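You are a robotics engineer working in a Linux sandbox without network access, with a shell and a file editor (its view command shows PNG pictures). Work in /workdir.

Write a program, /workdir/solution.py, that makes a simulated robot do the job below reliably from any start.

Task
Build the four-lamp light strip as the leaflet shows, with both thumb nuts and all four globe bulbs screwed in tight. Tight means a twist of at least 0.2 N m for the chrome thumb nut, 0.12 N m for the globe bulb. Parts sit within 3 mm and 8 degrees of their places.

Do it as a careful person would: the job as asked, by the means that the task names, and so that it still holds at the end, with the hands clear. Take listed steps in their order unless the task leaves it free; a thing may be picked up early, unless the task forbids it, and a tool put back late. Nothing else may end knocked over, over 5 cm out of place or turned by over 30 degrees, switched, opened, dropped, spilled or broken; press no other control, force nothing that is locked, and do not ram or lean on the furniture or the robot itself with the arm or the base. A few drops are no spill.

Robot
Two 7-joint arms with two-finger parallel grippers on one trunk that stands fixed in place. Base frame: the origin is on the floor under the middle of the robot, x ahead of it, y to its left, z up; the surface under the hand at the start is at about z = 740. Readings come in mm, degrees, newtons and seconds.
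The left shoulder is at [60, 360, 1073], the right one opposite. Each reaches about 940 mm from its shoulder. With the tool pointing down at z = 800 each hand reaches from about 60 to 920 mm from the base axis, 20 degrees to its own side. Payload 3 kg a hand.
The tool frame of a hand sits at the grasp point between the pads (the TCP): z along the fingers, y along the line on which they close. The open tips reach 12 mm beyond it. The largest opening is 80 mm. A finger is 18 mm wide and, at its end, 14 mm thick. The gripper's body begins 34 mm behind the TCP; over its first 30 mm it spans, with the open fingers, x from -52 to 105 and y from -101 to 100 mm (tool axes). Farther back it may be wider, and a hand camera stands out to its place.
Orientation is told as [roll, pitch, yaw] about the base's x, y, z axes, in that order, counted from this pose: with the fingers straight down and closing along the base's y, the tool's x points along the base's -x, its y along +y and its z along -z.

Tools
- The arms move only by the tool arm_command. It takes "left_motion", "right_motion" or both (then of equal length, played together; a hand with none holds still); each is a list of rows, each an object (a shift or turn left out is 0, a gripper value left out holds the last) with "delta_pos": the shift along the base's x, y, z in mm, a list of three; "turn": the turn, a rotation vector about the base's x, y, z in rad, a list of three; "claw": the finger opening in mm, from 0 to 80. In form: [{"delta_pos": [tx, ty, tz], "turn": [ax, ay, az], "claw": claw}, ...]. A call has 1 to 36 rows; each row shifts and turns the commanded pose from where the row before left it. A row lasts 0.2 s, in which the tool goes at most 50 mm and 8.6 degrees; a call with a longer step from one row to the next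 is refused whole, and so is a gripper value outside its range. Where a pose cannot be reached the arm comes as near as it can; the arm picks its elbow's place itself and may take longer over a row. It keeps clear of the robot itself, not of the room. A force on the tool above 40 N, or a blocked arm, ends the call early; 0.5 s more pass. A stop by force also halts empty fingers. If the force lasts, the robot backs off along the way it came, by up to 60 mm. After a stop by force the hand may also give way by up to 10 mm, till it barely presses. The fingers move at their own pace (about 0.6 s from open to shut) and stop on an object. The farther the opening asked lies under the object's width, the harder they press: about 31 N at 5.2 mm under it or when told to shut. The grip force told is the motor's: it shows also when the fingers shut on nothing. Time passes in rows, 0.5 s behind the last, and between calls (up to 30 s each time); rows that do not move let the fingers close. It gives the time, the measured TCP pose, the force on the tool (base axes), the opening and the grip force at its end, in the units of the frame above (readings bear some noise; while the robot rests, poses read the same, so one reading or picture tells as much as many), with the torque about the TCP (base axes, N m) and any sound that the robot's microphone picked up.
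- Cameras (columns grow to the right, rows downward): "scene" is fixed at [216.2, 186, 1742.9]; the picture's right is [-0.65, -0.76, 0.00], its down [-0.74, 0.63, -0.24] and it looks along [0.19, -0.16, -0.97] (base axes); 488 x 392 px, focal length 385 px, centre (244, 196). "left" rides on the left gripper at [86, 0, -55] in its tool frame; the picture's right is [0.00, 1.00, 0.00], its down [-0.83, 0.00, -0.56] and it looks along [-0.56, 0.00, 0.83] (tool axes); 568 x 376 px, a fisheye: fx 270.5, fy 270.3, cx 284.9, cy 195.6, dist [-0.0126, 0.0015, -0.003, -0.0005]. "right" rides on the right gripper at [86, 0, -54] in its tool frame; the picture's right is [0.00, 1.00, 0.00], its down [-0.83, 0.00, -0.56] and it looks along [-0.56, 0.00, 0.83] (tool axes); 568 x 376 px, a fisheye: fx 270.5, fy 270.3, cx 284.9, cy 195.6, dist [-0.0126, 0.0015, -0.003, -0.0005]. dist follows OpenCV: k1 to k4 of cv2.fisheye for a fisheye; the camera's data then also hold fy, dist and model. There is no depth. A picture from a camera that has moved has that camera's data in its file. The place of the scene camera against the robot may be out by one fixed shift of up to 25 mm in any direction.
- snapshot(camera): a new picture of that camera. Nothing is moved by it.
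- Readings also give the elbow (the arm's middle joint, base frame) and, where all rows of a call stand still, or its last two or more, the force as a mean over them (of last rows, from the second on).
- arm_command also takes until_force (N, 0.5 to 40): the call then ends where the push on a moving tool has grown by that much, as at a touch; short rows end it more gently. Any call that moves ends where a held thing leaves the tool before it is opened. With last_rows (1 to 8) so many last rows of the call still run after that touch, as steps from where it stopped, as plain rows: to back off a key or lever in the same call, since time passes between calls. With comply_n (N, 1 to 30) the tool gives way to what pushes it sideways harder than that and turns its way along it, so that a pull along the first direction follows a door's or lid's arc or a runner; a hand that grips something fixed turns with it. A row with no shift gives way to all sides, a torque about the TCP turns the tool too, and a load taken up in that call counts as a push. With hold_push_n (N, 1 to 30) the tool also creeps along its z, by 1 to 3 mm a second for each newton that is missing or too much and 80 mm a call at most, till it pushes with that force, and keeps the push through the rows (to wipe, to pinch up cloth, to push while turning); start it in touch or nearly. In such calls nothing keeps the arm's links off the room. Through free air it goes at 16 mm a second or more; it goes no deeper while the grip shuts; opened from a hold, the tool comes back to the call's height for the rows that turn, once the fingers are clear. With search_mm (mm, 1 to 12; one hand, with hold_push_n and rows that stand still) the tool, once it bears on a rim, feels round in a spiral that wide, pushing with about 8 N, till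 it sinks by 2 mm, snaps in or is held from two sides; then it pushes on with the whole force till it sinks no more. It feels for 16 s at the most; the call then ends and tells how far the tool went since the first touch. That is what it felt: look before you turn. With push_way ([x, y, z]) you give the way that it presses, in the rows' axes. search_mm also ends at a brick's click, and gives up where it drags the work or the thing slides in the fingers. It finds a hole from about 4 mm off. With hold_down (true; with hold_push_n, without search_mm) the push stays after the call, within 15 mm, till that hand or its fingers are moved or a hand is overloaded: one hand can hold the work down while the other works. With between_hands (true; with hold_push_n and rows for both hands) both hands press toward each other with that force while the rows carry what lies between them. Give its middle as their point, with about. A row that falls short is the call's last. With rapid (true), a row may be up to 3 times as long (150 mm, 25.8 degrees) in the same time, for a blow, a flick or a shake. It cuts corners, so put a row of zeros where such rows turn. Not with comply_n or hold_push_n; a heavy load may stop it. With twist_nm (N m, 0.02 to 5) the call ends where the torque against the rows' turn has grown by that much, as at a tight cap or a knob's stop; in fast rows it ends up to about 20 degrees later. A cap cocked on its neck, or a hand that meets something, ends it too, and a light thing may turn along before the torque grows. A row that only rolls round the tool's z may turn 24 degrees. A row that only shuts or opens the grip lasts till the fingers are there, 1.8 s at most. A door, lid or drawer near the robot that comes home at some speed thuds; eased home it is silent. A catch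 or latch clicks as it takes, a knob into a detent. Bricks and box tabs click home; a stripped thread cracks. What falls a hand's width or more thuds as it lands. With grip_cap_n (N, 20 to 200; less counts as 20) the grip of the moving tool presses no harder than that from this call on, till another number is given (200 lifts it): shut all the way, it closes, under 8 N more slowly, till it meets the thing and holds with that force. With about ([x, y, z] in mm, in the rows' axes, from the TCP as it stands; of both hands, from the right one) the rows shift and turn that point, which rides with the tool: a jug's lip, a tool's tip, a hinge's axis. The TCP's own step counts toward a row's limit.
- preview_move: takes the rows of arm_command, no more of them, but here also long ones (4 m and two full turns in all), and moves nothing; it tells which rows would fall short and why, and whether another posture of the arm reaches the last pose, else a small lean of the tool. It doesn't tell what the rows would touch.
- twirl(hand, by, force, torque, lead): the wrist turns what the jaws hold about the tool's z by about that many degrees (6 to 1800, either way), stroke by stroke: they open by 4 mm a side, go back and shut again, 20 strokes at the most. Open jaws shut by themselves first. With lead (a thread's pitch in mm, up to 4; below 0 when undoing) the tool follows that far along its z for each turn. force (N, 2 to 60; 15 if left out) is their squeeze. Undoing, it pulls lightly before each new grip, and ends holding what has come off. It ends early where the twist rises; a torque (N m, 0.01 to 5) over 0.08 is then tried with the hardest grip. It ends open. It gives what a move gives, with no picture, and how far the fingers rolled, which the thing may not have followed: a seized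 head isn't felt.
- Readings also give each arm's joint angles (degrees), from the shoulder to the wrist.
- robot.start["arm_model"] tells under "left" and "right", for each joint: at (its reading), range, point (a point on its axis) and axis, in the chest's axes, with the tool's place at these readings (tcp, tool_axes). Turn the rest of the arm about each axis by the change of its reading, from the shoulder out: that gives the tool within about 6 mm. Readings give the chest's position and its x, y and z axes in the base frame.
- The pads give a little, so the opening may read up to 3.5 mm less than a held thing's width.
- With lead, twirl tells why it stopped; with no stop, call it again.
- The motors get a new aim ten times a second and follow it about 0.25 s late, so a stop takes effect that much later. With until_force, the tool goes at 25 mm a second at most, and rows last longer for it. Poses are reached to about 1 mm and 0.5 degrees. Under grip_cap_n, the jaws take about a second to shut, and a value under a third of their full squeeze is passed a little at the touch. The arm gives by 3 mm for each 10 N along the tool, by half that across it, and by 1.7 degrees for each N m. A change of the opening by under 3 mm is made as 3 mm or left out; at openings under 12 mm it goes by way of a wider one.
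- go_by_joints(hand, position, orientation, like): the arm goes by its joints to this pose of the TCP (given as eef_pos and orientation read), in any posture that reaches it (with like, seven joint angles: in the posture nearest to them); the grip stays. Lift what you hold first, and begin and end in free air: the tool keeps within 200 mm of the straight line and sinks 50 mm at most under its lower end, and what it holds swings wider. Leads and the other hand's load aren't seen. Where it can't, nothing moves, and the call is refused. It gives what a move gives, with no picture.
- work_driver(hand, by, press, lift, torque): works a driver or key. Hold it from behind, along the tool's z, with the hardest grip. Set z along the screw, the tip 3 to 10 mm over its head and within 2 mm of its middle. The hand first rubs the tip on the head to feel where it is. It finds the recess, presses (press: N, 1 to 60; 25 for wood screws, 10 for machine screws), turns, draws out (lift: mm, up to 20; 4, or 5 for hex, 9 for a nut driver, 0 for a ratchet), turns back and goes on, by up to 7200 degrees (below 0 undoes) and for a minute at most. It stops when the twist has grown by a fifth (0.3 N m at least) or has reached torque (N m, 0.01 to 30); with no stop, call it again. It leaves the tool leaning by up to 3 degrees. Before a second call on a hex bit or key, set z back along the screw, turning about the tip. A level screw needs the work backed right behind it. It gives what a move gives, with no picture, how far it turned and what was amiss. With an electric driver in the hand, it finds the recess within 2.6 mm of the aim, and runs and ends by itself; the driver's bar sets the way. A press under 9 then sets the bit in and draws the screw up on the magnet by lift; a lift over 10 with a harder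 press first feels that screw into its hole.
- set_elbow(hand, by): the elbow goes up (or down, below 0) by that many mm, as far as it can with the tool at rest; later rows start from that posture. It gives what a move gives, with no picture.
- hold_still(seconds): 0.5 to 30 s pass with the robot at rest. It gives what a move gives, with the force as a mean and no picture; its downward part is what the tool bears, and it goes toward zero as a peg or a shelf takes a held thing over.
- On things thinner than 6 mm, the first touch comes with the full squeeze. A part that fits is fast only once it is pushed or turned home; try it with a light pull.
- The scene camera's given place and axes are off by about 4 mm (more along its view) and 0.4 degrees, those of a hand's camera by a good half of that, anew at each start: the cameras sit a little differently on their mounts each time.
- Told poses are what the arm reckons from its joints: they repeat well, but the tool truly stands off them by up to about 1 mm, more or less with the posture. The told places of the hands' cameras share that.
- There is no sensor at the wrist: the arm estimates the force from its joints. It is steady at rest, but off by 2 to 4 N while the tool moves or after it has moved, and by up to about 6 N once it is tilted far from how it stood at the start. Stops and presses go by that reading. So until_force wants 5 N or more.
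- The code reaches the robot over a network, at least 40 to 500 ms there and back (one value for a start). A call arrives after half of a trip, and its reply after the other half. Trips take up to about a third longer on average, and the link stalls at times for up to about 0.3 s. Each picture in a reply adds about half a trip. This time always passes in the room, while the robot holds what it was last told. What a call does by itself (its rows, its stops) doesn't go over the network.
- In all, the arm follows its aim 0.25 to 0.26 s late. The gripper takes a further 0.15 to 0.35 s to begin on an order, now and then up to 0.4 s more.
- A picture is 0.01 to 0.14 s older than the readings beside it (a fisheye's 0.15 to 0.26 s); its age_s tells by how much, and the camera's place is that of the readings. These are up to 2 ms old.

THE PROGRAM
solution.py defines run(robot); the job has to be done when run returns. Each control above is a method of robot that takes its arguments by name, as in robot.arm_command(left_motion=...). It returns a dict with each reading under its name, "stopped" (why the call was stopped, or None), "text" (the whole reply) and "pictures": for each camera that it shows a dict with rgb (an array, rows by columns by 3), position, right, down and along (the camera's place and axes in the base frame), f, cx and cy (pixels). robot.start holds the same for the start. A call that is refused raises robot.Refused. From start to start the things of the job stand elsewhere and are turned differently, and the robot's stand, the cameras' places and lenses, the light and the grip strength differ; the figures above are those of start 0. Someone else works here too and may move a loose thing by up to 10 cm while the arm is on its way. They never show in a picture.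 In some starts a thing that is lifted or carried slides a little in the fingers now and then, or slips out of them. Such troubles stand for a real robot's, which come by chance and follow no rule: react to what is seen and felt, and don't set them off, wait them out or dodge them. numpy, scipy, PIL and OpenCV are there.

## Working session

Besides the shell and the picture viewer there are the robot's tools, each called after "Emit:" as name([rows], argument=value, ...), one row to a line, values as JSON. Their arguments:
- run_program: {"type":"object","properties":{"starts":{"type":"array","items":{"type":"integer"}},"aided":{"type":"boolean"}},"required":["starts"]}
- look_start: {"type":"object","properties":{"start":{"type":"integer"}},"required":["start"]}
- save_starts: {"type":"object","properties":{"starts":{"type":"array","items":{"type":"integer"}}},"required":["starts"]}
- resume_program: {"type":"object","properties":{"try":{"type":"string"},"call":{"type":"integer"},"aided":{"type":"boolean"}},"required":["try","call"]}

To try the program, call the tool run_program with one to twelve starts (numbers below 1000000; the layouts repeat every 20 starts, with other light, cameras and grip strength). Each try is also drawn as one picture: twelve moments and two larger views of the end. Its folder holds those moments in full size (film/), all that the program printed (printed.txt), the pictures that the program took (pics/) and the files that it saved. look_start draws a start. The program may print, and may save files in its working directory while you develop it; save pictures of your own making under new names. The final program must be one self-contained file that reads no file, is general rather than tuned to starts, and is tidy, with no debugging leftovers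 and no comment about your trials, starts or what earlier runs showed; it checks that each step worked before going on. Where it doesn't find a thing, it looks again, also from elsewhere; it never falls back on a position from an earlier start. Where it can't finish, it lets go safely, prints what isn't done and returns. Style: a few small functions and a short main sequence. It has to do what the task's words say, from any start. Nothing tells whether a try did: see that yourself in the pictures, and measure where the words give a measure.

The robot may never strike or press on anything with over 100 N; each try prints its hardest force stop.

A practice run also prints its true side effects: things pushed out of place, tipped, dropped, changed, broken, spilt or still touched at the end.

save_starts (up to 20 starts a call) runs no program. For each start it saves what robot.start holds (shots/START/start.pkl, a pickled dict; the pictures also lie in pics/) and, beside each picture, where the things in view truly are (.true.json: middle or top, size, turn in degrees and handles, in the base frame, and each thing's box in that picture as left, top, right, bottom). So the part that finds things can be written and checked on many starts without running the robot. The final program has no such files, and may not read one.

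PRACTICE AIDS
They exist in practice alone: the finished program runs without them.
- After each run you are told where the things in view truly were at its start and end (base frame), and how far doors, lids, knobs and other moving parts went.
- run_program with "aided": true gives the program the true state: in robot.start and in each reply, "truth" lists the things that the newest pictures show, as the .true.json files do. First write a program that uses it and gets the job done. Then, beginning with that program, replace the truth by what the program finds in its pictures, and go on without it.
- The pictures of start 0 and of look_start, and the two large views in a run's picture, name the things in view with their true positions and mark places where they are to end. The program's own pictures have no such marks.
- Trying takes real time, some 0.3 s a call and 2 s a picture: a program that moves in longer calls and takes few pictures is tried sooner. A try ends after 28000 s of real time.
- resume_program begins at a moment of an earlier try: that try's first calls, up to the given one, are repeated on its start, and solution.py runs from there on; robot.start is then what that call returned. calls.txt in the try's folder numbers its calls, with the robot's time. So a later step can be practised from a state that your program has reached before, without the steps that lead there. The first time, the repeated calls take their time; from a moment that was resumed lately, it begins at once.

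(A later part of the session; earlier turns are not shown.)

Emit:
run_program(starts=[23,24,37,35])

```text
start 23: the program ran to its end; ended at 660 s after 263 calls; force stops 0; side effects: none; picture: runs/035_start23/film.png
truly, at the start (base frame, mm): porcelain lampholder middle [333.0, 220.0, 775.0], turned -90.0 degrees; brass lamp sleeve middle [397.0, 222.0, 764.0], turned -90.0 degrees; porcelain lampholder middle [333.0, 155.0, 775.0], turned -90.0 degrees; brass lamp sleeve middle [397.0, 155.0, 764.0], turned -90.0 degrees; porcelain lampholder middle [333.0, -55.0, 775.0], turned -90.0 degrees; brass lamp sleeve middle [397.0, -55.0, 764.0], turned -90.0 degrees; porcelain lampholder middle [333.0, -120.0, 775.0], turned -90.0 degrees; brass lamp sleeve middle [397.0, -122.0, 764.0], turned -90.0 degrees; black spacer middle [333.0, 85.0, 762.0], turned -90.0 degrees; black spacer middle [333.0, 15.0, 762.0], turned -90.0 degrees; chrome lamp cover middle [573.0, 50.0, 762.0], turned -90.0 degrees; chrome thumb nut middle [397.0, 85.0, 761.0], turned -90.0 degrees; chrome thumb nut middle [397.0, 15.0, 761.0], turned -90.0 degrees; globe bulb middle [335.0, 295.0, 789.0], turned -90.0 degrees; globe bulb middle [419.0, 295.0, 789.0], turned -90.0 degrees; globe bulb middle [335.0, -195.0, 789.0], turned -90.0 degrees
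truly, at the end (base frame, mm): porcelain lampholder middle [333.0, 220.0, 775.0], turned -90.0 degrees; brass lamp sleeve middle [397.0, 222.0, 764.0], turned -90.0 degrees; porcelain lampholder middle [333.0, 155.0, 775.0], turned -90.0 degrees; brass lamp sleeve middle [397.0, 155.0, 764.0], turned -90.0 degrees; porcelain lampholder middle [414.0, -7.0, 764.0], turned 49.0 degrees; brass lamp sleeve middle [397.0, -55.0, 764.0], turned -90.0 degrees; porcelain lampholder middle [333.0, -120.0, 775.0], turned -90.0 degrees; brass lamp sleeve middle [397.0, -122.0, 764.0], turned -90.0 degrees; black spacer middle [333.0, 85.0, 762.0], turned -90.0 degrees; black spacer middle [333.0, 15.0, 762.0], turned -90.0 degrees; chrome lamp cover middle [573.0, 50.0, 762.0], turned -90.0 degrees; chrome thumb nut middle [397.0, 85.0, 761.0], turned -90.0 degrees; chrome thumb nut middle [397.0, 15.0, 761.0], turned -90.0 degrees; globe bulb middle [335.0, 295.0, 789.0], turned -90.0 degrees; globe bulb middle [419.0, 295.0, 789.0], turned -90.0 degrees; globe bulb middle [335.0, -195.0, 789.0], turned -90.0 degrees
94   reply [444.9 -16.8 830.2] 0.0 stopped in row 7 (left hand): the held thing left the tool; the commanded pose is now the measured one
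106 FOUND AGAIN lampholder [399.3  -23.65 764.3 ] yaw -134.93 tilt 92.1 mid [414.23  -6.7  763.46] 
153 FOUND AGAIN lampholder [399.26 -23.76 764.02] yaw -114.87 tilt 91.0 mid [414.08  -6.71 763.64] 
200 FOUND AGAIN lampholder [399.22 -23.67 763.95] yaw -139.43 tilt 90.8 mid [414.15  -6.7  763.62] 
242 FOUND AGAIN lampholder [399.29 -23.79 764.14] yaw -105.39 tilt 90.9 mid [414.19  -6.81 763.8 ] 
288 FOUND AGAIN lampholder [399.35 -23.85 763.67] yaw -121.06 tilt 90.6 mid [414.22  -6.83 763.45] 
336 FOUND AGAIN lampholder [399.47 -23.73 764.13] yaw -96.82 tilt 90.8 mid [414.25  -6.64 763.81] 
384 FOUND AGAIN lampholder [399.22 -23.85 764.75] yaw -115.33 tilt 92.3 mid [414.05  -6.81 763.84] 
432 FOUND AGAIN lampholder [399.3  -23.61 763.88] yaw -112.41 tilt 90.9 mid [414.17  -6.59 763.52] 
483 FOUND AGAIN lampholder [399.33 -23.69 763.46] yaw -106.42 tilt 90.7 mid [414.2   -6.67 763.2 ] 
533 FOUND AGAIN lampholder [398.98 -23.98 764.51] yaw -122.61 tilt 91.9 mid [413.9   -7.02 763.76] 
583 FOUND AGAIN lampholder [399.14 -23.93 764.44] yaw -125.13 tilt 92.2 mid [414.03  -6.95 763.58] 
633 FOUND AGAIN lampholder [399.23 -23.8  764.68] yaw -106.42 tilt 91.1 mid [414.1   -6.79 764.25] 
Stopped: a lampholder doesn't go into its place. Not fitted: lampholder, lampholder, lampholder, lampholder, spacer, spacer, cover, thumb nut, thumb nut, sleeve, sleeve, sleeve, sleeve, bulb, bulb, bulb, bulb

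start 24: the program ran to its end; ended at 1512 s after 562 calls; force stops 0; side effects: none; picture: runs/035_start24/film.png
truly, at the start (base frame, mm): porcelain lampholder middle [333.0, 220.0, 775.0], turned -90.0 degrees; brass lamp sleeve middle [397.0, 222.0, 764.0], turned -90.0 degrees; porcelain lampholder middle [333.0, 155.0, 775.0], turned -90.0 degrees; brass lamp sleeve middle [397.0, 155.0, 764.0], turned -90.0 degrees; porcelain lampholder middle [333.0, -55.0, 775.0], turned -90.0 degrees; brass lamp sleeve middle [397.0, -55.0, 764.0], turned -90.0 degrees; porcelain lampholder middle [333.0, -120.0, 775.0], turned -90.0 degrees; brass lamp sleeve middle [397.0, -122.0, 764.0], turned -90.0 degrees; black spacer middle [333.0, 85.0, 762.0], turned -90.0 degrees; black spacer middle [333.0, 15.0, 762.0], turned -90.0 degrees; chrome lamp cover middle [573.0, 50.0, 762.0], turned -90.0 degrees; chrome thumb nut middle [397.0, 85.0, 761.0], turned -90.0 degrees; chrome thumb nut middle [397.0, 15.0, 761.0], turned -90.0 degrees; globe bulb middle [335.0, 295.0, 789.0], turned -90.0 degrees; globe bulb middle [419.0, 295.0, 789.0], turned -90.0 degrees; globe bulb middle [335.0, -195.0, 789.0], turned -90.0 degrees
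truly, at the end (base frame, mm): porcelain lampholder middle [486.0, 208.0, 779.0], turned -90.0 degrees; brass lamp sleeve middle [487.0, 208.0, 791.0], turned -55.0 degrees; porcelain lampholder middle [485.0, 103.0, 779.0], turned -91.0 degrees; brass lamp sleeve middle [486.0, 103.0, 791.0], turned -82.0 degrees; porcelain lampholder middle [485.0, -2.0, 779.0], turned -91.0 degrees; brass lamp sleeve middle [486.0, -2.0, 791.0], turned -80.0 degrees; brass lamp sleeve middle [486.0, -107.0, 791.0], turned -46.0 degrees; chrome lamp cover middle [486.0, 50.0, 768.0], turned -91.0 degrees; chrome thumb nut middle [486.0, 156.0, 788.0], turned -84.0 degrees; chrome thumb nut middle [485.0, -54.0, 788.0], turned -127.0 degrees; globe bulb middle [486.0, 208.0, 820.0], turned -90.0 degrees; globe bulb middle [485.0, 103.0, 820.0], turned -60.0 degrees; globe bulb middle [485.0, -107.0, 820.0], turned -91.0 degrees; globe bulb middle [485.0, -2.0, 820.0], turned -121.0 degrees; lamp parts board middle [455.0, 50.0, 755.0], turned -90.0 degrees; light strip leaflet middle [737.0, 78.0, 873.0], turned -92.0 degrees
998 PUT BACK
1011 FOUND AGAIN sleeve [399.28 221.41 750.3 ] yaw 1.66 tilt 0.0

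start 37: the program ran to its end; ended at 1288 s after 406 calls; force stops 0; side effects: none; picture: runs/035_start37/film.png
truly, at the start (base frame, mm): porcelain lampholder middle [333.0, 220.0, 775.0], turned -90.0 degrees; brass lamp sleeve middle [397.0, 222.0, 764.0], turned -90.0 degrees; porcelain lampholder middle [333.0, 155.0, 775.0], turned -90.0 degrees; brass lamp sleeve middle [397.0, 155.0, 764.0], turned -90.0 degrees; porcelain lampholder middle [333.0, -55.0, 775.0], turned -90.0 degrees; brass lamp sleeve middle [397.0, -55.0, 764.0], turned -90.0 degrees; porcelain lampholder middle [333.0, -120.0, 775.0], turned -90.0 degrees; brass lamp sleeve middle [397.0, -122.0, 764.0], turned -90.0 degrees; black spacer middle [333.0, 85.0, 762.0], turned -90.0 degrees; black spacer middle [333.0, 15.0, 762.0], turned -90.0 degrees; chrome lamp cover middle [573.0, 50.0, 762.0], turned -90.0 degrees; chrome thumb nut middle [397.0, 85.0, 761.0], turned -90.0 degrees; chrome thumb nut middle [397.0, 15.0, 761.0], turned -90.0 degrees; globe bulb middle [335.0, 295.0, 789.0], turned -90.0 degrees; globe bulb middle [419.0, 295.0, 789.0], turned -90.0 degrees; globe bulb middle [335.0, -195.0, 789.0], turned -90.0 degrees
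truly, at the end (base frame, mm): porcelain lampholder middle [485.0, 208.0, 779.0], turned -92.0 degrees; brass lamp sleeve middle [485.0, 208.0, 791.0], turned -47.0 degrees; porcelain lampholder middle [484.0, 103.0, 779.0], turned -91.0 degrees; brass lamp sleeve middle [484.0, 102.0, 791.0], turned -90.0 degrees; porcelain lampholder middle [484.0, -2.0, 779.0], turned -91.0 degrees; brass lamp sleeve middle [484.0, -3.0, 791.0], turned -88.0 degrees; porcelain lampholder middle [484.0, -108.0, 779.0], turned 179.0 degrees; brass lamp sleeve middle [483.0, -108.0, 791.0], turned 14.0 degrees; chrome lamp cover middle [484.0, 50.0, 768.0], turned -90.0 degrees; chrome thumb nut middle [485.0, 155.0, 788.0], turned -83.0 degrees; chrome thumb nut middle [484.0, -55.0, 788.0], turned -129.0 degrees; globe bulb middle [485.0, 208.0, 820.0], turned -93.0 degrees; globe bulb middle [484.0, 103.0, 820.0], turned -61.0 degrees; globe bulb middle [484.0, -108.0, 820.0], turned -91.0 degrees; globe bulb middle [484.0, -2.0, 820.0], turned -121.0 degrees; lamp parts board middle [454.0, 50.0, 755.0], turned -90.0 degrees

start 35: the program ran to its end; ended at 1769 s after 752 calls; force stops 0; side effects: none; picture: runs/035_start35/film.png
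truly, at the start (base frame, mm): porcelain lampholder middle [333.0, 220.0, 775.0], turned -90.0 degrees; brass lamp sleeve middle [397.0, 222.0, 764.0], turned -90.0 degrees; porcelain lampholder middle [333.0, 155.0, 775.0], turned -90.0 degrees; brass lamp sleeve middle [397.0, 155.0, 764.0], turned -90.0 degrees; porcelain lampholder middle [333.0, -55.0, 775.0], turned -90.0 degrees; brass lamp sleeve middle [397.0, -55.0, 764.0], turned -90.0 degrees; porcelain lampholder middle [333.0, -120.0, 775.0], turned -90.0 degrees; brass lamp sleeve middle [397.0, -122.0, 764.0], turned -90.0 degrees; black spacer middle [333.0, 85.0, 762.0], turned -90.0 degrees; black spacer middle [333.0, 15.0, 762.0], turned -90.0 degrees; chrome lamp cover middle [573.0, 50.0, 762.0], turned -90.0 degrees; chrome thumb nut middle [397.0, 85.0, 761.0], turned -90.0 degrees; chrome thumb nut middle [397.0, 15.0, 761.0], turned -90.0 degrees; globe bulb middle [335.0, 295.0, 789.0], turned -90.0 degrees; globe bulb middle [419.0, 295.0, 789.0], turned -90.0 degrees; globe bulb middle [335.0, -195.0, 789.0], turned -90.0 degrees
truly, at the end (base frame, mm): porcelain lampholder middle [486.0, 207.0, 779.0], turned -90.0 degrees; brass lamp sleeve middle [485.0, 207.0, 791.0], turned -63.0 degrees; porcelain lampholder middle [485.0, 102.0, 779.0], turned -91.0 degrees; brass lamp sleeve middle [485.0, 103.0, 791.0], turned -106.0 degrees; porcelain lampholder middle [485.0, -3.0, 779.0], turned -92.0 degrees; brass lamp sleeve middle [485.0, -3.0, 791.0], turned -105.0 degrees; porcelain lampholder middle [485.0, -108.0, 779.0], turned 178.0 degrees; brass lamp sleeve middle [486.0, -108.0, 791.0], turned -58.0 degrees; chrome lamp cover middle [485.0, 49.0, 768.0], turned -90.0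 degrees; chrome thumb nut middle [485.0, 155.0, 788.0], turned -83.0 degrees; chrome thumb nut middle [485.0, -55.0, 788.0], turned -128.0 degrees; globe bulb middle [486.0, 207.0, 820.0], turned -124.0 degrees; globe bulb middle [485.0, 102.0, 820.0], turned -62.0 degrees; globe bulb middle [485.0, -108.0, 820.0], turned -91.0 degrees; globe bulb middle [485.0, -3.0, 820.0], turned -62.0 degrees; lamp parts board middle [455.0, 50.0, 755.0], turned -90.0 degrees
91 FOUND AGAIN lampholder [362.27 -16.68 750.44] yaw 90.31 tilt 0.0 
846   reply [ 396.5 -123.1  830.7] 0.0 stopped in row 7 (left hand): the held thing left the tool; the commanded pose is now the measured one
858 FOUND AGAIN sleeve [ 397.61 -122.14  750.44] yaw -39.21 tilt 0.0 
1284   reply [335.1 293.9 851.9] 8.6 stopped in row 6 (left hand): the held thing left the tool; the commanded pose is now the measured one
1315 FOUND AGAIN bulb [335.7  290.13 750.92] yaw 0.00 tilt 0.0 
1440 PUT BACK
1506 FOUND AGAIN bulb [433.63 533.   743.52] yaw -95.00 tilt 66.0 mid [430.65 498.96 758.73] 
1571 FOUND AGAIN bulb [355.91 498.33 743.75] yaw 2.50 tilt 66.0 mid [390.04 499.82 758.96]
```

```bash
cd /workdir && wc -l src/*.py && cat runs/035_start23/log.txt | head -150
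```

```text
  224 src/a.py
  244 src/b.py
  195 src/c.py
  408 src/d.py
   60 src/z.py
 1131 total
   7.7 look 0 [ 519.6    1.2 1099.9] [-0.1 22.  -0.1] cmd [ 519.6    1.2 1099.9] [-0.1 22.  -0.1]
  14.3 look 1 [480.8 199.6 980.4] [ 0.  15.1  0.2] cmd [480.32 199.84 980.16] [ 0.08 15.04  0.  ]
  17.7 look 2 [ 480.2 -100.7  979.5] [ 0.  15.1  0.2] cmd [ 480.08 -100.28  979.8 ] [ 0.08 15.04  0.  ]
  17.7   search 35s [('0.60', 'back pan [485.62  50.58 749.39] yaw 89.81 tilt 0.0')]
  17.7   search 15s [('0.74', 'cover [573.09  50.38 749.99] yaw 89.76 tilt 0.0')]
  17.7   search 2s [('0.74', 'bulb [ 419.53 -193.9   749.81] yaw 0.61 tilt 0.0'), ('0.67', 'bulb [420.5  295.7  751.54] yaw 0.21 tilt 0.0'), ('0.61', 'bulb [ 335.86 -193.34  750.3 ] yaw 0.20 tilt 0.0'), ('0.56', 'bulb [336.84 295.79 751.66] yaw 0.09 tilt 0.0')]
  17.7   search 2s [('0.75', 'sleeve [398.28 156.32 750.69] yaw 0.31 tilt 0.0'), ('0.72', 'sleeve [397.79 -53.64 749.66] yaw 0.13 tilt 0.0'), ('0.71', 'sleeve [398.64 222.87 751.45] yaw 0.32 tilt 0.0'), ('0.70', 'sleeve [ 397.75 -120.63  749.82] yaw 0.75 tilt 0.0')]
  17.7   search 23s [('0.64', 'lampholder [334.85 221.21 751.28] yaw 1.14 tilt 0.0'), ('0.63', 'lampholder [334.45 156.54 750.46] yaw 91.43 tilt 0.0'), ('0.61', 'lampholder [333.56 -53.44 749.27] yaw 88.80 tilt 0.0'), ('0.58', 'lampholder [ 333.35 -118.71  748.72] yaw 88.71 tilt 0.0')]
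  17.7   search 2s [('0.82', 'spacer [333.99  16.73 749.77] yaw -0.62 tilt 0.0'), ('0.80', 'spacer [334.24  86.66 750.18] yaw -0.23 tilt 0.0')]
  17.7   search 2s [('0.64', 'thumb nut [397.71  16.49 750.2 ] yaw -0.29 tilt 0.0'), ('0.59', 'thumb nut [398.34  86.2  750.49] yaw 0.05 tilt 0.0')]
  52.0 look 3 [500.7  50.5 900.7] [ 0.1 24.8 -0.1] cmd [500.65  50.55 900.39] [-0.04 24.92  0.04]
  56.3 look 4 [400.2  50.4 880.9] [ -0.1 -15.    0.2] cmd [400.45  50.51 880.47] [  0.08 -15.    -0.04]
  58.9 look 5 [485.2  50.5 880.2] [-0.1 -0.1 -0.2] cmd [485.45  50.55 880.19] [-0.08 -0.04 -0.04]
  63.5 look 6 [485.6  49.8 880.2] [  0.1   0.  -89.9] cmd [485.61  50.27 880.19] [-89.96   0.     0.04]
  69.0 look 7 [485.7  49.8 899.8] [ -0.1  -0.2 180. ] cmd [485.65  50.27 900.03] [-180.     -0.08   -0.04]
  69.0 survey 131s mount [-1.02 -0.02 -1.06] board 751.24 back pan [485.16  49.88 751.24] yaw 90.06 tilt 0.0
  69.0   joints [  -8.5   16.3   44.1  131.3  -18.1   38.5 -131.3] 
  81.5 look 8 [333.8 -55.6 860.9] [  0.1   0.1 -30.3] cmd [333.5  -55.28 861.23] [-30.12   0.04   0.04]
  81.5   follow back pan [485.02  49.8  751.24] yaw 90.05 tilt 0.0
  81.5   measure True lampholder [332.97 -55.12 751.24] yaw 89.69 tilt 0.0 [0.68 1.  ] 
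  84.7 look 9 [333.7 -55.3 820.7] [  0.1   0.1 -30.3] cmd [332.97 -55.12 820.44] [-30.12   0.04   0.04]
  84.7   measure True lampholder [332.99 -55.12 751.24] yaw 89.59 tilt 0.0 [0.67 1.  ] 
  88.9   lower 790.2 True [333.1 -55.3 790.6] F [-0.7  1.1  1.8] 
  90.2   hold 23.0 [ 0.24  0.   39.76]
  94.2   reply [444.9 -16.8 830.2] 0.0 stopped in row 7 (left hand): the held thing left the tool; the commanded pose is now the measured one
  98.0 look 10 [484.2  48.3 881.4] [ 0.  15.  -0.1] cmd [484.47  48.33 881.31] [-0.04 15.    0.  ]
 100.8 look 11 [484.3 -81.3 880.7] [ 0.  15.  -0.1] cmd [484.51 -81.51 881.03] [-0.04 15.    0.  ]
 105.5 look 12 [444.5 -57.1 880.7] [ -0.2  14.9 -89.8] cmd [444.59 -56.83 881.03] [-89.92  14.96  -0.08]
 105.5   search 17s [('0.56', 'lampholder [400.41 -24.63 763.9 ] yaw -60.27 tilt 92.0 mid [414.58  -7.03 763.12]'), ('0.18', 'lampholder [474.84  28.77 767.07] yaw 1.32 tilt 90.0 mid [474.38  51.37 767.08]'), ('0.17', 'lampholder [473.8   10.32 771.76] yaw 21.32 tilt 87.3 mid [473.16  32.88 772.83]')]
 105.5   search 7s [('0.64', 'lampholder [399.3  -23.65 764.3 ] yaw -134.93 tilt 92.1 mid [414.23  -6.7  763.46]')]
 105.5 FOUND AGAIN lampholder [399.3  -23.65 764.3 ] yaw -134.93 tilt 92.1 mid [414.23  -6.7  763.46] 
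 105.5   joints [ 17.3  28.7  34.9 112.7 -29.7  59.3 -20.4] 
 133.2 look 13 [410.3  -4.5 842.3] [  0.1  -0.1 -41.4] cmd [410.86  -4.24 842.22] [-41.38  -0.04   0.04]
 133.2   follow back pan [484.95  49.81 751.24] yaw 90.05 tilt 0.0
 133.2   measure True lampholder [398.99 -23.9  764.3 ] yaw -135.08 tilt 92.1 mid [413.96  -6.99 763.46] [0.56 1.  ] 
 136.2 look 14 [410.4  -3.7 801.6] [  0.1  -0.1 -41.3] cmd [410.96  -4.34 801.17] [-41.38  -0.04   0.04]
 136.2   measure True lampholder [398.89 -23.96 764.3 ] yaw -135.58 tilt 92.1 mid [414.01  -7.18 763.46] [0.61 0.97] 
 139.8   lower 764.6 False [410.6  -4.7 787.4] F [-1.5  1.1  3.2] stopped in row 8 (left hand): the force on the tool changed by as much as was asked; the commanded pose now li
 145.4 look 15 [453.   58.  880.8] [-0.1 14.9  0.1] cmd [453.61  57.89 881.07] [ 0.04 14.96 -0.04]
 148.2 look 16 [453.5 -71.7 881.3] [ 0.1 15.   0.2] cmd [453.81 -71.99 881.27] [ 0.08 15.    0.04]
 152.8 look 17 [413.7 -47.8 881.2] [  0.  15. -90.] cmd [413.89 -47.43 881.23] [-90.  15.   0.]
 152.8   search 15s [('0.60', 'lampholder [399.26 -23.76 764.02] yaw -114.87 tilt 91.0 mid [414.08  -6.71 763.64]'), ('0.28', 'lampholder [396.74  79.97 741.96] yaw 49.89 tilt 1.6'), ('0.22', 'lampholder [421.21   0.6  757.58] yaw 137.27 tilt 93.3 mid [439.76 -12.24 756.28]')]
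 152.8   search 5s [('0.58', 'lampholder [399.01 -23.97 764.88] yaw -119.82 tilt 92.6 mid [413.87  -6.97 763.88]'), ('0.19', 'lampholder [420.86   1.14 729.19] yaw 39.92 tilt 2.7')]
 152.8 FOUND AGAIN lampholder [399.26 -23.76 764.02] yaw -114.87 tilt 91.0 mid [414.08  -6.71 763.64] 
 152.8   joints [ 15.4  25.1  37.6 118.8 -29.2  57.  -18.5] 
 177.3 look 18 [427.2   3.1 841.8] [   0.3    0.  -131.3] cmd [427.59   3.07 841.88] [-131.12    0.      0.12]
 177.3   follow back pan [485.05  49.85 751.24] yaw 90.03 tilt 0.0
 177.3   measure True lampholder [398.95 -23.97 764.02] yaw -115.11 tilt 91.0 mid [413.85  -6.97 763.64] [0.74 1.  ] 
 180.3 look 19 [427.1   2.6 800.3] [   0.3    0.  -131.3] cmd [427.62   2.78 800.93] [-131.12    0.      0.12]
 180.3   measure True lampholder [398.66 -24.28 764.02] yaw -115.14 tilt 91.0 mid [413.56  -7.29 763.64] [0.76 1.  ] 
 184.1   lower 764.5 False [427.    2.3 783.5] F [-1.3  1.   1.9] stopped in row 8 (left hand): the force on the tool changed by as much as was asked; the commanded pose now li
 192.1 look 20 [453.8  57.5 881.3] [ 0.1 15.1 -0.1] cmd [453.66  57.63 881.27] [-0.04 15.04  0.04]
 194.9 look 21 [453.5 -72.8 881. ] [ 0.1 15.  -0.1] cmd [453.54 -72.49 881.15] [-0.04 15.    0.04]
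 199.5 look 22 [413.3 -48.1 881.5] [ -0.1  15.2 -90. ] cmd [413.46 -47.61 881.35] [-90.    15.08  -0.04]
 199.5   search 14s [('0.54', 'lampholder [399.36 -23.39 766.77] yaw -107.15 tilt 91.9 mid [414.08  -6.25 766.01]'), ('0.26', 'lampholder [396.59  78.51 747.81] yaw 50.25 tilt 2.6'), ('0.21', 'lampholder [421.29   0.58 757.53] yaw 141.76 tilt 93.4 mid [439.88 -12.2  756.2 ]')]
 199.5   search 5s [('0.61', 'lampholder [399.22 -23.67 763.95] yaw -139.43 tilt 90.8 mid [414.15  -6.7  763.62]'), ('0.17', 'lampholder [421.     0.88 731.14] yaw 59.98 tilt 3.0')]
 199.5 FOUND AGAIN lampholder [399.22 -23.67 763.95] yaw -139.43 tilt 90.8 mid [414.15  -6.7  763.62] 
 199.5   joints [ 14.3  25.7  38.9 118.5 -30.   57.7 -18. ] 
 222.5 look 23 [417.7  -9.3 841.5] [ -0.1   0.1 -41.3] cmd [417.37  -9.32 841.7 ] [-41.32   0.04  -0.04]
 222.5   follow back pan [484.87  49.78 751.24] yaw 90.01 tilt 0.0
 222.5   measure True lampholder [398.97 -23.9  763.95] yaw -139.34 tilt 90.8 mid [413.87  -6.91 763.62] [0.59 1.  ] 
 225.6 look 24 [416.8  -9.  800.6] [ -0.1   0.1 -41.3] cmd [416.88  -9.55 800.83] [-41.32   0.04  -0.04]
 225.6   measure True lampholder [399.13 -23.67 763.95] yaw -139.04 tilt 90.8 mid [413.94  -6.6  763.62] [0.58 0.98] 
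 228.9   lower 764.4 False [417.   -9.3 787.9] F [ 1.1 -0.3  3.1] stopped in row 7 (left hand): the force on the tool changed by as much as was asked; the commanded pose now li
 234.4 look 25 [453.8  58.5 881.2] [-0.1 14.8  0.1] cmd [453.88  58.44 881.23] [ 0.04 14.92 -0.04]
 237.1 look 26 [453.7 -71.2 880.6] [ 0.2 14.9  0.1] cmd [453.84 -71.44 880.99] [ 0.04 14.96  0.08]
 241.7 look 27 [414.1 -46.7 881.2] [  0.1  15.1 -90. ] cmd [414.   -46.64 881.23] [-90.    15.04   0.04]
 241.7   search 14s [('0.60', 'lampholder [399.29 -23.79 764.14] yaw -105.39 tilt 90.9 mid [414.19  -6.81 763.8 ]'), ('0.26', 'lampholder [397.68  78.89 747.36] yaw 45.43 tilt 0.8'), ('0.19', 'lampholder [420.38   2.85 731.94] yaw 1.65 tilt 3.9')]
 241.7   search 5s [('0.59', 'lampholder [399.02 -24.02 764.93] yaw -118.71 tilt 92.6 mid [413.99  -7.12 763.91]'), ('0.33', 'lampholder [422.    -0.08 762.35] yaw -42.00 tilt 178.5 mid [421.59  -0.51 739.75]')]
 241.7 FOUND AGAIN lampholder [399.29 -23.79 764.14] yaw -105.39 tilt 90.9 mid [414.19  -6.81 763.8 ] 
 241.7   joints [ 12.5  26.1  40.7 118.7 -31.1  57.8 -17.3] 
 265.9 look 28 [421.6   7.7 841.4] [   0.     0.  -131.3] cmd [421.84   7.97 841.81] [-131.28    0.      0.  ]
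 265.9   follow back pan [485.15  50.02 751.24] yaw 90.03 tilt 0.0
 265.9   measure True lampholder [399.31 -23.77 764.14] yaw -105.03 tilt 90.9 mid [414.1   -6.69 763.8 ] [0.72 1.  ] 
 269.0 look 29 [421.5   8.9 801.3] [   0.     0.  -131.3] cmd [421.91   8.27 801.08] [-131.28    0.      0.  ]
 269.0   measure True lampholder [399.07 -24.02 764.14] yaw -105.31 tilt 90.9 mid [413.95  -7.01 763.8 ] [0.76 1.  ] 
 272.8   lower 764.6 False [421.9   7.8 783.4] F [0.1 2.  8.5] stopped in row 9 (left hand): the force on the tool changed by as much as was asked; the commanded pose now li
 280.8 look 30 [453.1  57.1 881.1] [ 0.  15.   0.1] cmd [453.1  57.1 881.1] [ 0.1 15.   0. ]
 283.5 look 31 [454.3 -71.9 880.9] [ 0. 15.  0.] cmd [454.09 -71.97 881.11] [ 0. 15.  0.]
 288.1 look 32 [413.8 -47.  881.2] [ -0.2  15.1 -90.2] cmd [413.89 -47.01 881.23] [-90.08  15.04  -0.08]
 288.1   search 15s [('0.58', 'lampholder [399.35 -23.85 763.67] yaw -121.06 tilt 90.6 mid [414.22  -6.83 763.45]'), ('0.27', 'lampholder [396.74  79.39 746.33] yaw 48.61 tilt 2.4'), ('0.18', 'lampholder [ 341.63 -117.77  738.41] yaw 11.09 tilt 3.0')]
 288.1   search 6s [('0.57', 'lampholder [399.37 -23.77 763.28] yaw -119.19 tilt 90.3 mid [414.27  -6.77 763.17]'), ('0.35', 'lampholder [418.5    3.01 770.37] yaw 139.88 tilt 167.6 mid [422.34   0.07 748.3 ]')]
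 288.1 FOUND AGAIN lampholder [399.35 -23.85 763.67] yaw -121.06 tilt 90.6 mid [414.22  -6.83 763.45] 
 288.1   joints [  9.8  27.3  43.7 118.5 -32.8  58.7 -16.4] 
 313.9 look 33 [422.4   8.8 841.5] [  -0.2   -0.1 -131.1] cmd [422.16   8.41 841.52] [-131.13   -0.04   -0.08]
 313.9   follow back pan [485.05  49.83 751.24] yaw 90.03 tilt 0.0
 313.9   measure True lampholder [399.02 -24.13 763.67] yaw -120.82 tilt 90.6 mid [413.82  -7.05 763.45] [0.71 1.  ] 
 317.0 look 34 [421.7   8.  800.4] [  -0.2   -0.1 -131.1] cmd [421.6    7.93 800.54] [-131.13   -0.04   -0.08]
 317.0   measure True lampholder [398.88 -24.13 763.67] yaw -121.11 tilt 90.6 mid [413.76  -7.13 763.45] [0.78 1.  ] 
 320.7   lower 764.2 False [422.    8.1 783.2] F [1.2 0.8 2.7] stopped in row 8 (left hand): the force on the tool changed by as much as was asked; the commanded pose now li
 328.6 look 35 [454.3  57.3 881.1] [ 0.1 15.1 -0.1] cmd [453.98  57.64 881.19] [-0.04 15.04  0.04]
 331.4 look 36 [453.5 -72.4 880.4] [ 0.1 15.1 -0.1] cmd [453.66 -72.24 880.91] [-0.04 15.04  0.04]
 336.0 look 37 [413.3 -47.2 881.1] [ -0.1  14.9 -90.1] cmd [413.58 -47.16 881.19] [-90.04  14.96  -0.04]
 336.0   search 15s [('0.60', 'lampholder [399.47 -23.73 764.13] yaw -96.82 tilt 90.8 mid [414.25  -6.64 763.81]'), ('0.22', 'lampholder [421.23   0.71 757.89] yaw 142.89 tilt 94.1 mid [439.68 -12.25 756.28]'), ('0.17', 'lampholder [ 339.7  -118.66  736.52] yaw 76.32 tilt 4.1')]
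 336.0   search 6s [('0.60', 'lampholder [399.44 -23.7  763.82] yaw -100.36 tilt 90.5 mid [414.28  -6.65 763.63]'), ('0.27', 'lampholder [419.8    2.29 772.22] yaw 139.72 tilt 175.8 mid [418.18   2.7  749.68]')]
 336.0 FOUND AGAIN lampholder [399.47 -23.73 764.13] yaw -96.82 tilt 90.8 mid [414.25  -6.64 763.81] 
 336.0   joints [  7.2  28.5  46.6 118.4 -34.6  59.3 -15. ] 
 361.3 look 38 [421.4   7.3 841.6] [   0.1    0.  -130.7] cmd [421.4   7.3 841.6] [-130.7    0.     0.1]
 361.3   follow back pan [484.93  49.91 751.24] yaw 90.02 tilt 0.0
 361.3   measure True lampholder [399.12 -23.81 764.13] yaw -96.89 tilt 90.8 mid [413.93  -6.73 763.81] [0.71 1.  ] 
 364.4 look 39 [421.6   8.7 801.5] [   0.1    0.  -130.7] cmd [421.63   8.28 801.11] [-130.7    0.     0.1]
 364.4   measure True lampholder [398.91 -23.93 764.13] yaw -97.08 tilt 90.8 mid [413.77  -6.91 763.81] [0.74 1.  ] 
 368.1   lower 764.5 False [421.7   8.5 783.1] F [0.2 1.4 2. ] stopped in row 8 (left hand): the force on the tool changed by as much as was asked; the commanded pose now li
 376.1 look 40 [453.9  57.4 881.3] [-0.1 15.2 -0.3] cmd [453.82  57.82 881.27] [-0.12 15.08 -0.04]
 378.9 look 41 [453.8 -72.1 881.6] [-0.1 15.2 -0.3] cmd [453.78 -71.98 881.39] [-0.12 15.08 -0.04]
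 383.5 look 42 [413.9 -46.9 881.9] [  0.   14.8 -89.9] cmd [413.82 -46.9  881.51] [-89.96  14.92   0.  ]
 383.5   search 16s [('0.60', 'lampholder [399.42 -23.68 764.15] yaw -93.93 tilt 90.9 mid [414.24  -6.62 763.78]'), ('0.27', 'lampholder [396.48  78.43 747.96] yaw 46.74 tilt 2.1'), ('0.21', 'lampholder [421.26   0.6  757.74] yaw 149.00 tilt 93.3 mid [439.83 -12.22 756.42]')]
 383.5   search 5s [('0.61', 'lampholder [399.22 -23.85 764.75] yaw -115.33 tilt 92.3 mid [414.05  -6.81 763.84]'), ('0.22', 'lampholder [420.01   2.14 772.64] yaw 139.29 tilt 178.1 mid [419.4    1.71 750.05]')]
 383.5 FOUND AGAIN lampholder [399.22 -23.85 764.75] yaw -115.33 tilt 92.3 mid [414.05  -6.81 763.84] 
 383.5   joints [  5.4  29.4  48.6 118.3 -36.   59.9 -14.1] 
 409.3 look 43 [421.5   8.1 842.6] [  -0.1    0.  -131. ] cmd [421.68   8.14 842.68] [-131.02    0.     -0.04]
 409.3   follow back pan [485.04  49.85 751.24] yaw 90.02 tilt 0.0
 409.3   measure True lampholder [399.12 -23.96 764.75] yaw -115.42 tilt 92.3 mid [413.97  -6.95 763.84] [0.71 1.  ] 
 412.4 look 44 [421.3   8.4 801.3] [  -0.1    0.  -131. ] cmd [421.72   8.03 801.73] [-131.02    0.     -0.04]
 412.4   measure True lampholder [399.02 -23.78 764.75] yaw -115.39 tilt 92.3 mid [413.87  -6.76 763.84] [0.74 1.  ] 
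 416.2   lower 764.9 False [421.3   8.  783.3] F [-0.9 -0.3  2. ] stopped in row 9 (left hand): the force on the tool changed by as much as was asked; the commanded pose now li
 424.2 look 45 [453.6  57.7 881. ] [ 0.  14.9  0.2] cmd [453.76  58.02 881.15] [ 0.08 14.96  0.  ]
 427.1 look 46 [453.5 -71.8 880.5] [ 0.  14.9  0.2] cmd [453.72 -71.78 880.95] [ 0.08 14.96  0.  ]
 431.7 look 47 [413.2 -47.2 880.6] [  0.   15.2 -90. ] cmd [413.6  -46.94 880.99] [-90.    15.08   0.  ]
 431.7   search 18s [('0.61', 'lampholder [399.3  -23.61 763.88] yaw -112.41 tilt 90.9 mid [414.17  -6.59 763.52]'), ('0.28', 'lampholder [396.59  78.96 748.14] yaw 56.27 tilt 3.0'), ('0.18', 'lampholder [420.65   3.13 731.98] yaw 2.79 tilt 3.3')]
 431.7   search 6s [('0.60', 'lampholder [399.29 -23.59 763.79] yaw -111.49 tilt 90.8 mid [414.18  -6.59 763.46]'), ('0.31', 'lampholder [422.36  -0.04 770.74] yaw -41.03 tilt 178.6 mid [421.82  -0.03 748.14]')]
 431.7 FOUND AGAIN lampholder [399.3  -23.61 763.88] yaw -112.41 tilt 90.9 mid [414.17  -6.59 763.52] 
 431.7   joints [  4.4  30.3  49.9 118.  -37.1  60.8 -13.4] 
 460.1 look 48 [421.6   8.6 841.7] [   0.    -0.2 -131.2] cmd [421.8    8.48 841.76] [-131.15   -0.08    0.  ]
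 460.1   follow back pan [485.09  49.95 751.24] yaw 90.02 tilt 0.0
 460.1   measure True lampholder [399.03 -23.84 763.88] yaw -112.54 tilt 90.9 mid [413.93  -6.86 763.52] [0.72 1.  ] 
 463.4 look 49 [421.8   8.2 800.6] [   0.    -0.2 -131.2] cmd [421.7    8.13 800.79] [-131.15   -0.08    0.  ]
 463.4   measure True lampholder [398.83 -23.85 763.88] yaw -112.45 tilt 90.9 mid [413.71  -6.84 763.52] [0.76 1.  ] 
 467.1   lower 764.3 False [421.5   7.8 783.2] F [ 1.  -0.1  0.8] stopped in row 8 (left hand): the force on the tool changed by as much as was asked; the commanded pose now li
 475.2 look 50 [453.7  56.9 880.9] [-0.2 15.  -0.1] cmd [453.7  56.9 880.9] [-0.1 15.  -0.2]
 478.0 look 51 [453.3 -71.4 881.2] [ 0.2 14.9  0.1] cmd [453.54 -71.67 881.23] [ 0.04 14.96  0.08]
 482.7 look 52 [413.3 -47.4 882. ] [  0.3  15.2 -89.8] cmd [413.54 -47.07 881.55] [-89.92  15.08   0.12]
 482.7   search 18s [('0.59', 'lampholder [399.36 -23.73 763.47] yaw -97.13 tilt 90.6 mid [414.19  -6.68 763.22]'), ('0.24', 'lampholder [396.45  78.79 747.48] yaw 28.44 tilt 1.8'), ('0.22', 'lampholder [421.21   0.73 757.45] yaw 143.36 tilt 94.0 mid [439.85 -11.96 755.89]')]
 482.7   search 6s [('0.60', 'lampholder [399.33 -23.69 763.46] yaw -106.42 tilt 90.7 mid [414.2   -6.67 763.2 ]'), ('0.21', 'lampholder [419.99   2.06 772.46] yaw 139.43 tilt 177.9 mid [419.49   1.41 749.88]')]
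 482.7 FOUND AGAIN lampholder [399.33 -23.69 763.46] yaw -106.42 tilt 90.7 mid [414.2   -6.67 763.2 ] 
 482.7   joints [  2.6  31.4  52.1 117.9 -38.9  61.7 -12. ] 
 510.6 look 53 [422.    8.4 841.1] [   0.    -0.2 -131. ] cmd [421.99   8.35 841.27] [-131.09   -0.08    0.  ]
 510.6   follow back pan [485.08  49.86 751.24] yaw 90.02 tilt 0.0
 510.6   measure True lampholder [398.94 -24.11 763.46] yaw -106.33 tilt 90.7 mid [413.78  -7.07 763.2 ] [0.72 1.  ] 
 513.8 look 54 [421.4   7.9 799.8] [   0.    -0.2 -131. ] cmd [421.56   7.91 800.38] [-131.09   -0.08    0.  ]
 513.8   measure True lampholder [398.72 -24.28 763.46] yaw -106.44 tilt 90.7 mid [413.59  -7.27 763.2 ] [0.78 1.  ] 
 517.5   lower 763.9 False [421.5   7.3 783.2] F [ 1.4 -0.2  1. ] stopped in row 8 (left hand): the force on the tool changed by as much as was asked; the commanded pose now li
 525.6 look 55 [453.4  56.7 881.3] [-0.1 15.  -0.2] cmd [453.52  57.32 881.27] [-0.08 15.   -0.04]
 528.6 look 56 [453.4 -72.9 881. ] [-0.1 15.  -0.2] cmd [453.52 -72.52 881.15] [-0.08 15.   -0.04]
 533.2 look 57 [413.7 -47.7 881.3] [ -0.1  15.  -90.2] cmd [413.64 -47.44 881.27] [-90.08  15.    -0.04]
 533.2   search 17s [('0.60', 'lampholder [399.19 -23.82 763.95] yaw -117.39 tilt 90.8 mid [414.08  -6.83 763.65]'), ('0.26', 'lampholder [396.72  78.85 746.84] yaw 46.68 tilt 1.7'), ('0.19', 'lampholder [420.63   1.88 730.74] yaw 66.85 tilt 2.8')]
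 533.2   search 6s [('0.61', 'lampholder [398.98 -23.98 764.51] yaw -122.61 tilt 91.9 mid [413.9   -7.02 763.76]'), ('0.30', 'lampholder [421.81  -0.03 765.02] yaw -41.42 tilt 175.3 mid [423.42  -0.92 742.5 ]')]
 533.2 FOUND AGAIN lampholder [398.98 -23.98 764.51] yaw -122.61 tilt 91.9 mid [413.9   -7.02 763.76] 
 533.2   joints [  1.4  32.5  53.4 117.7 -39.8  62.2 -11.9] 
 560.6 look 58 [426.9   2.4 842. ] [   0.1    0.1 -131.2] cmd [427.4    2.55 842.25] [-131.28    0.04    0.04]
```

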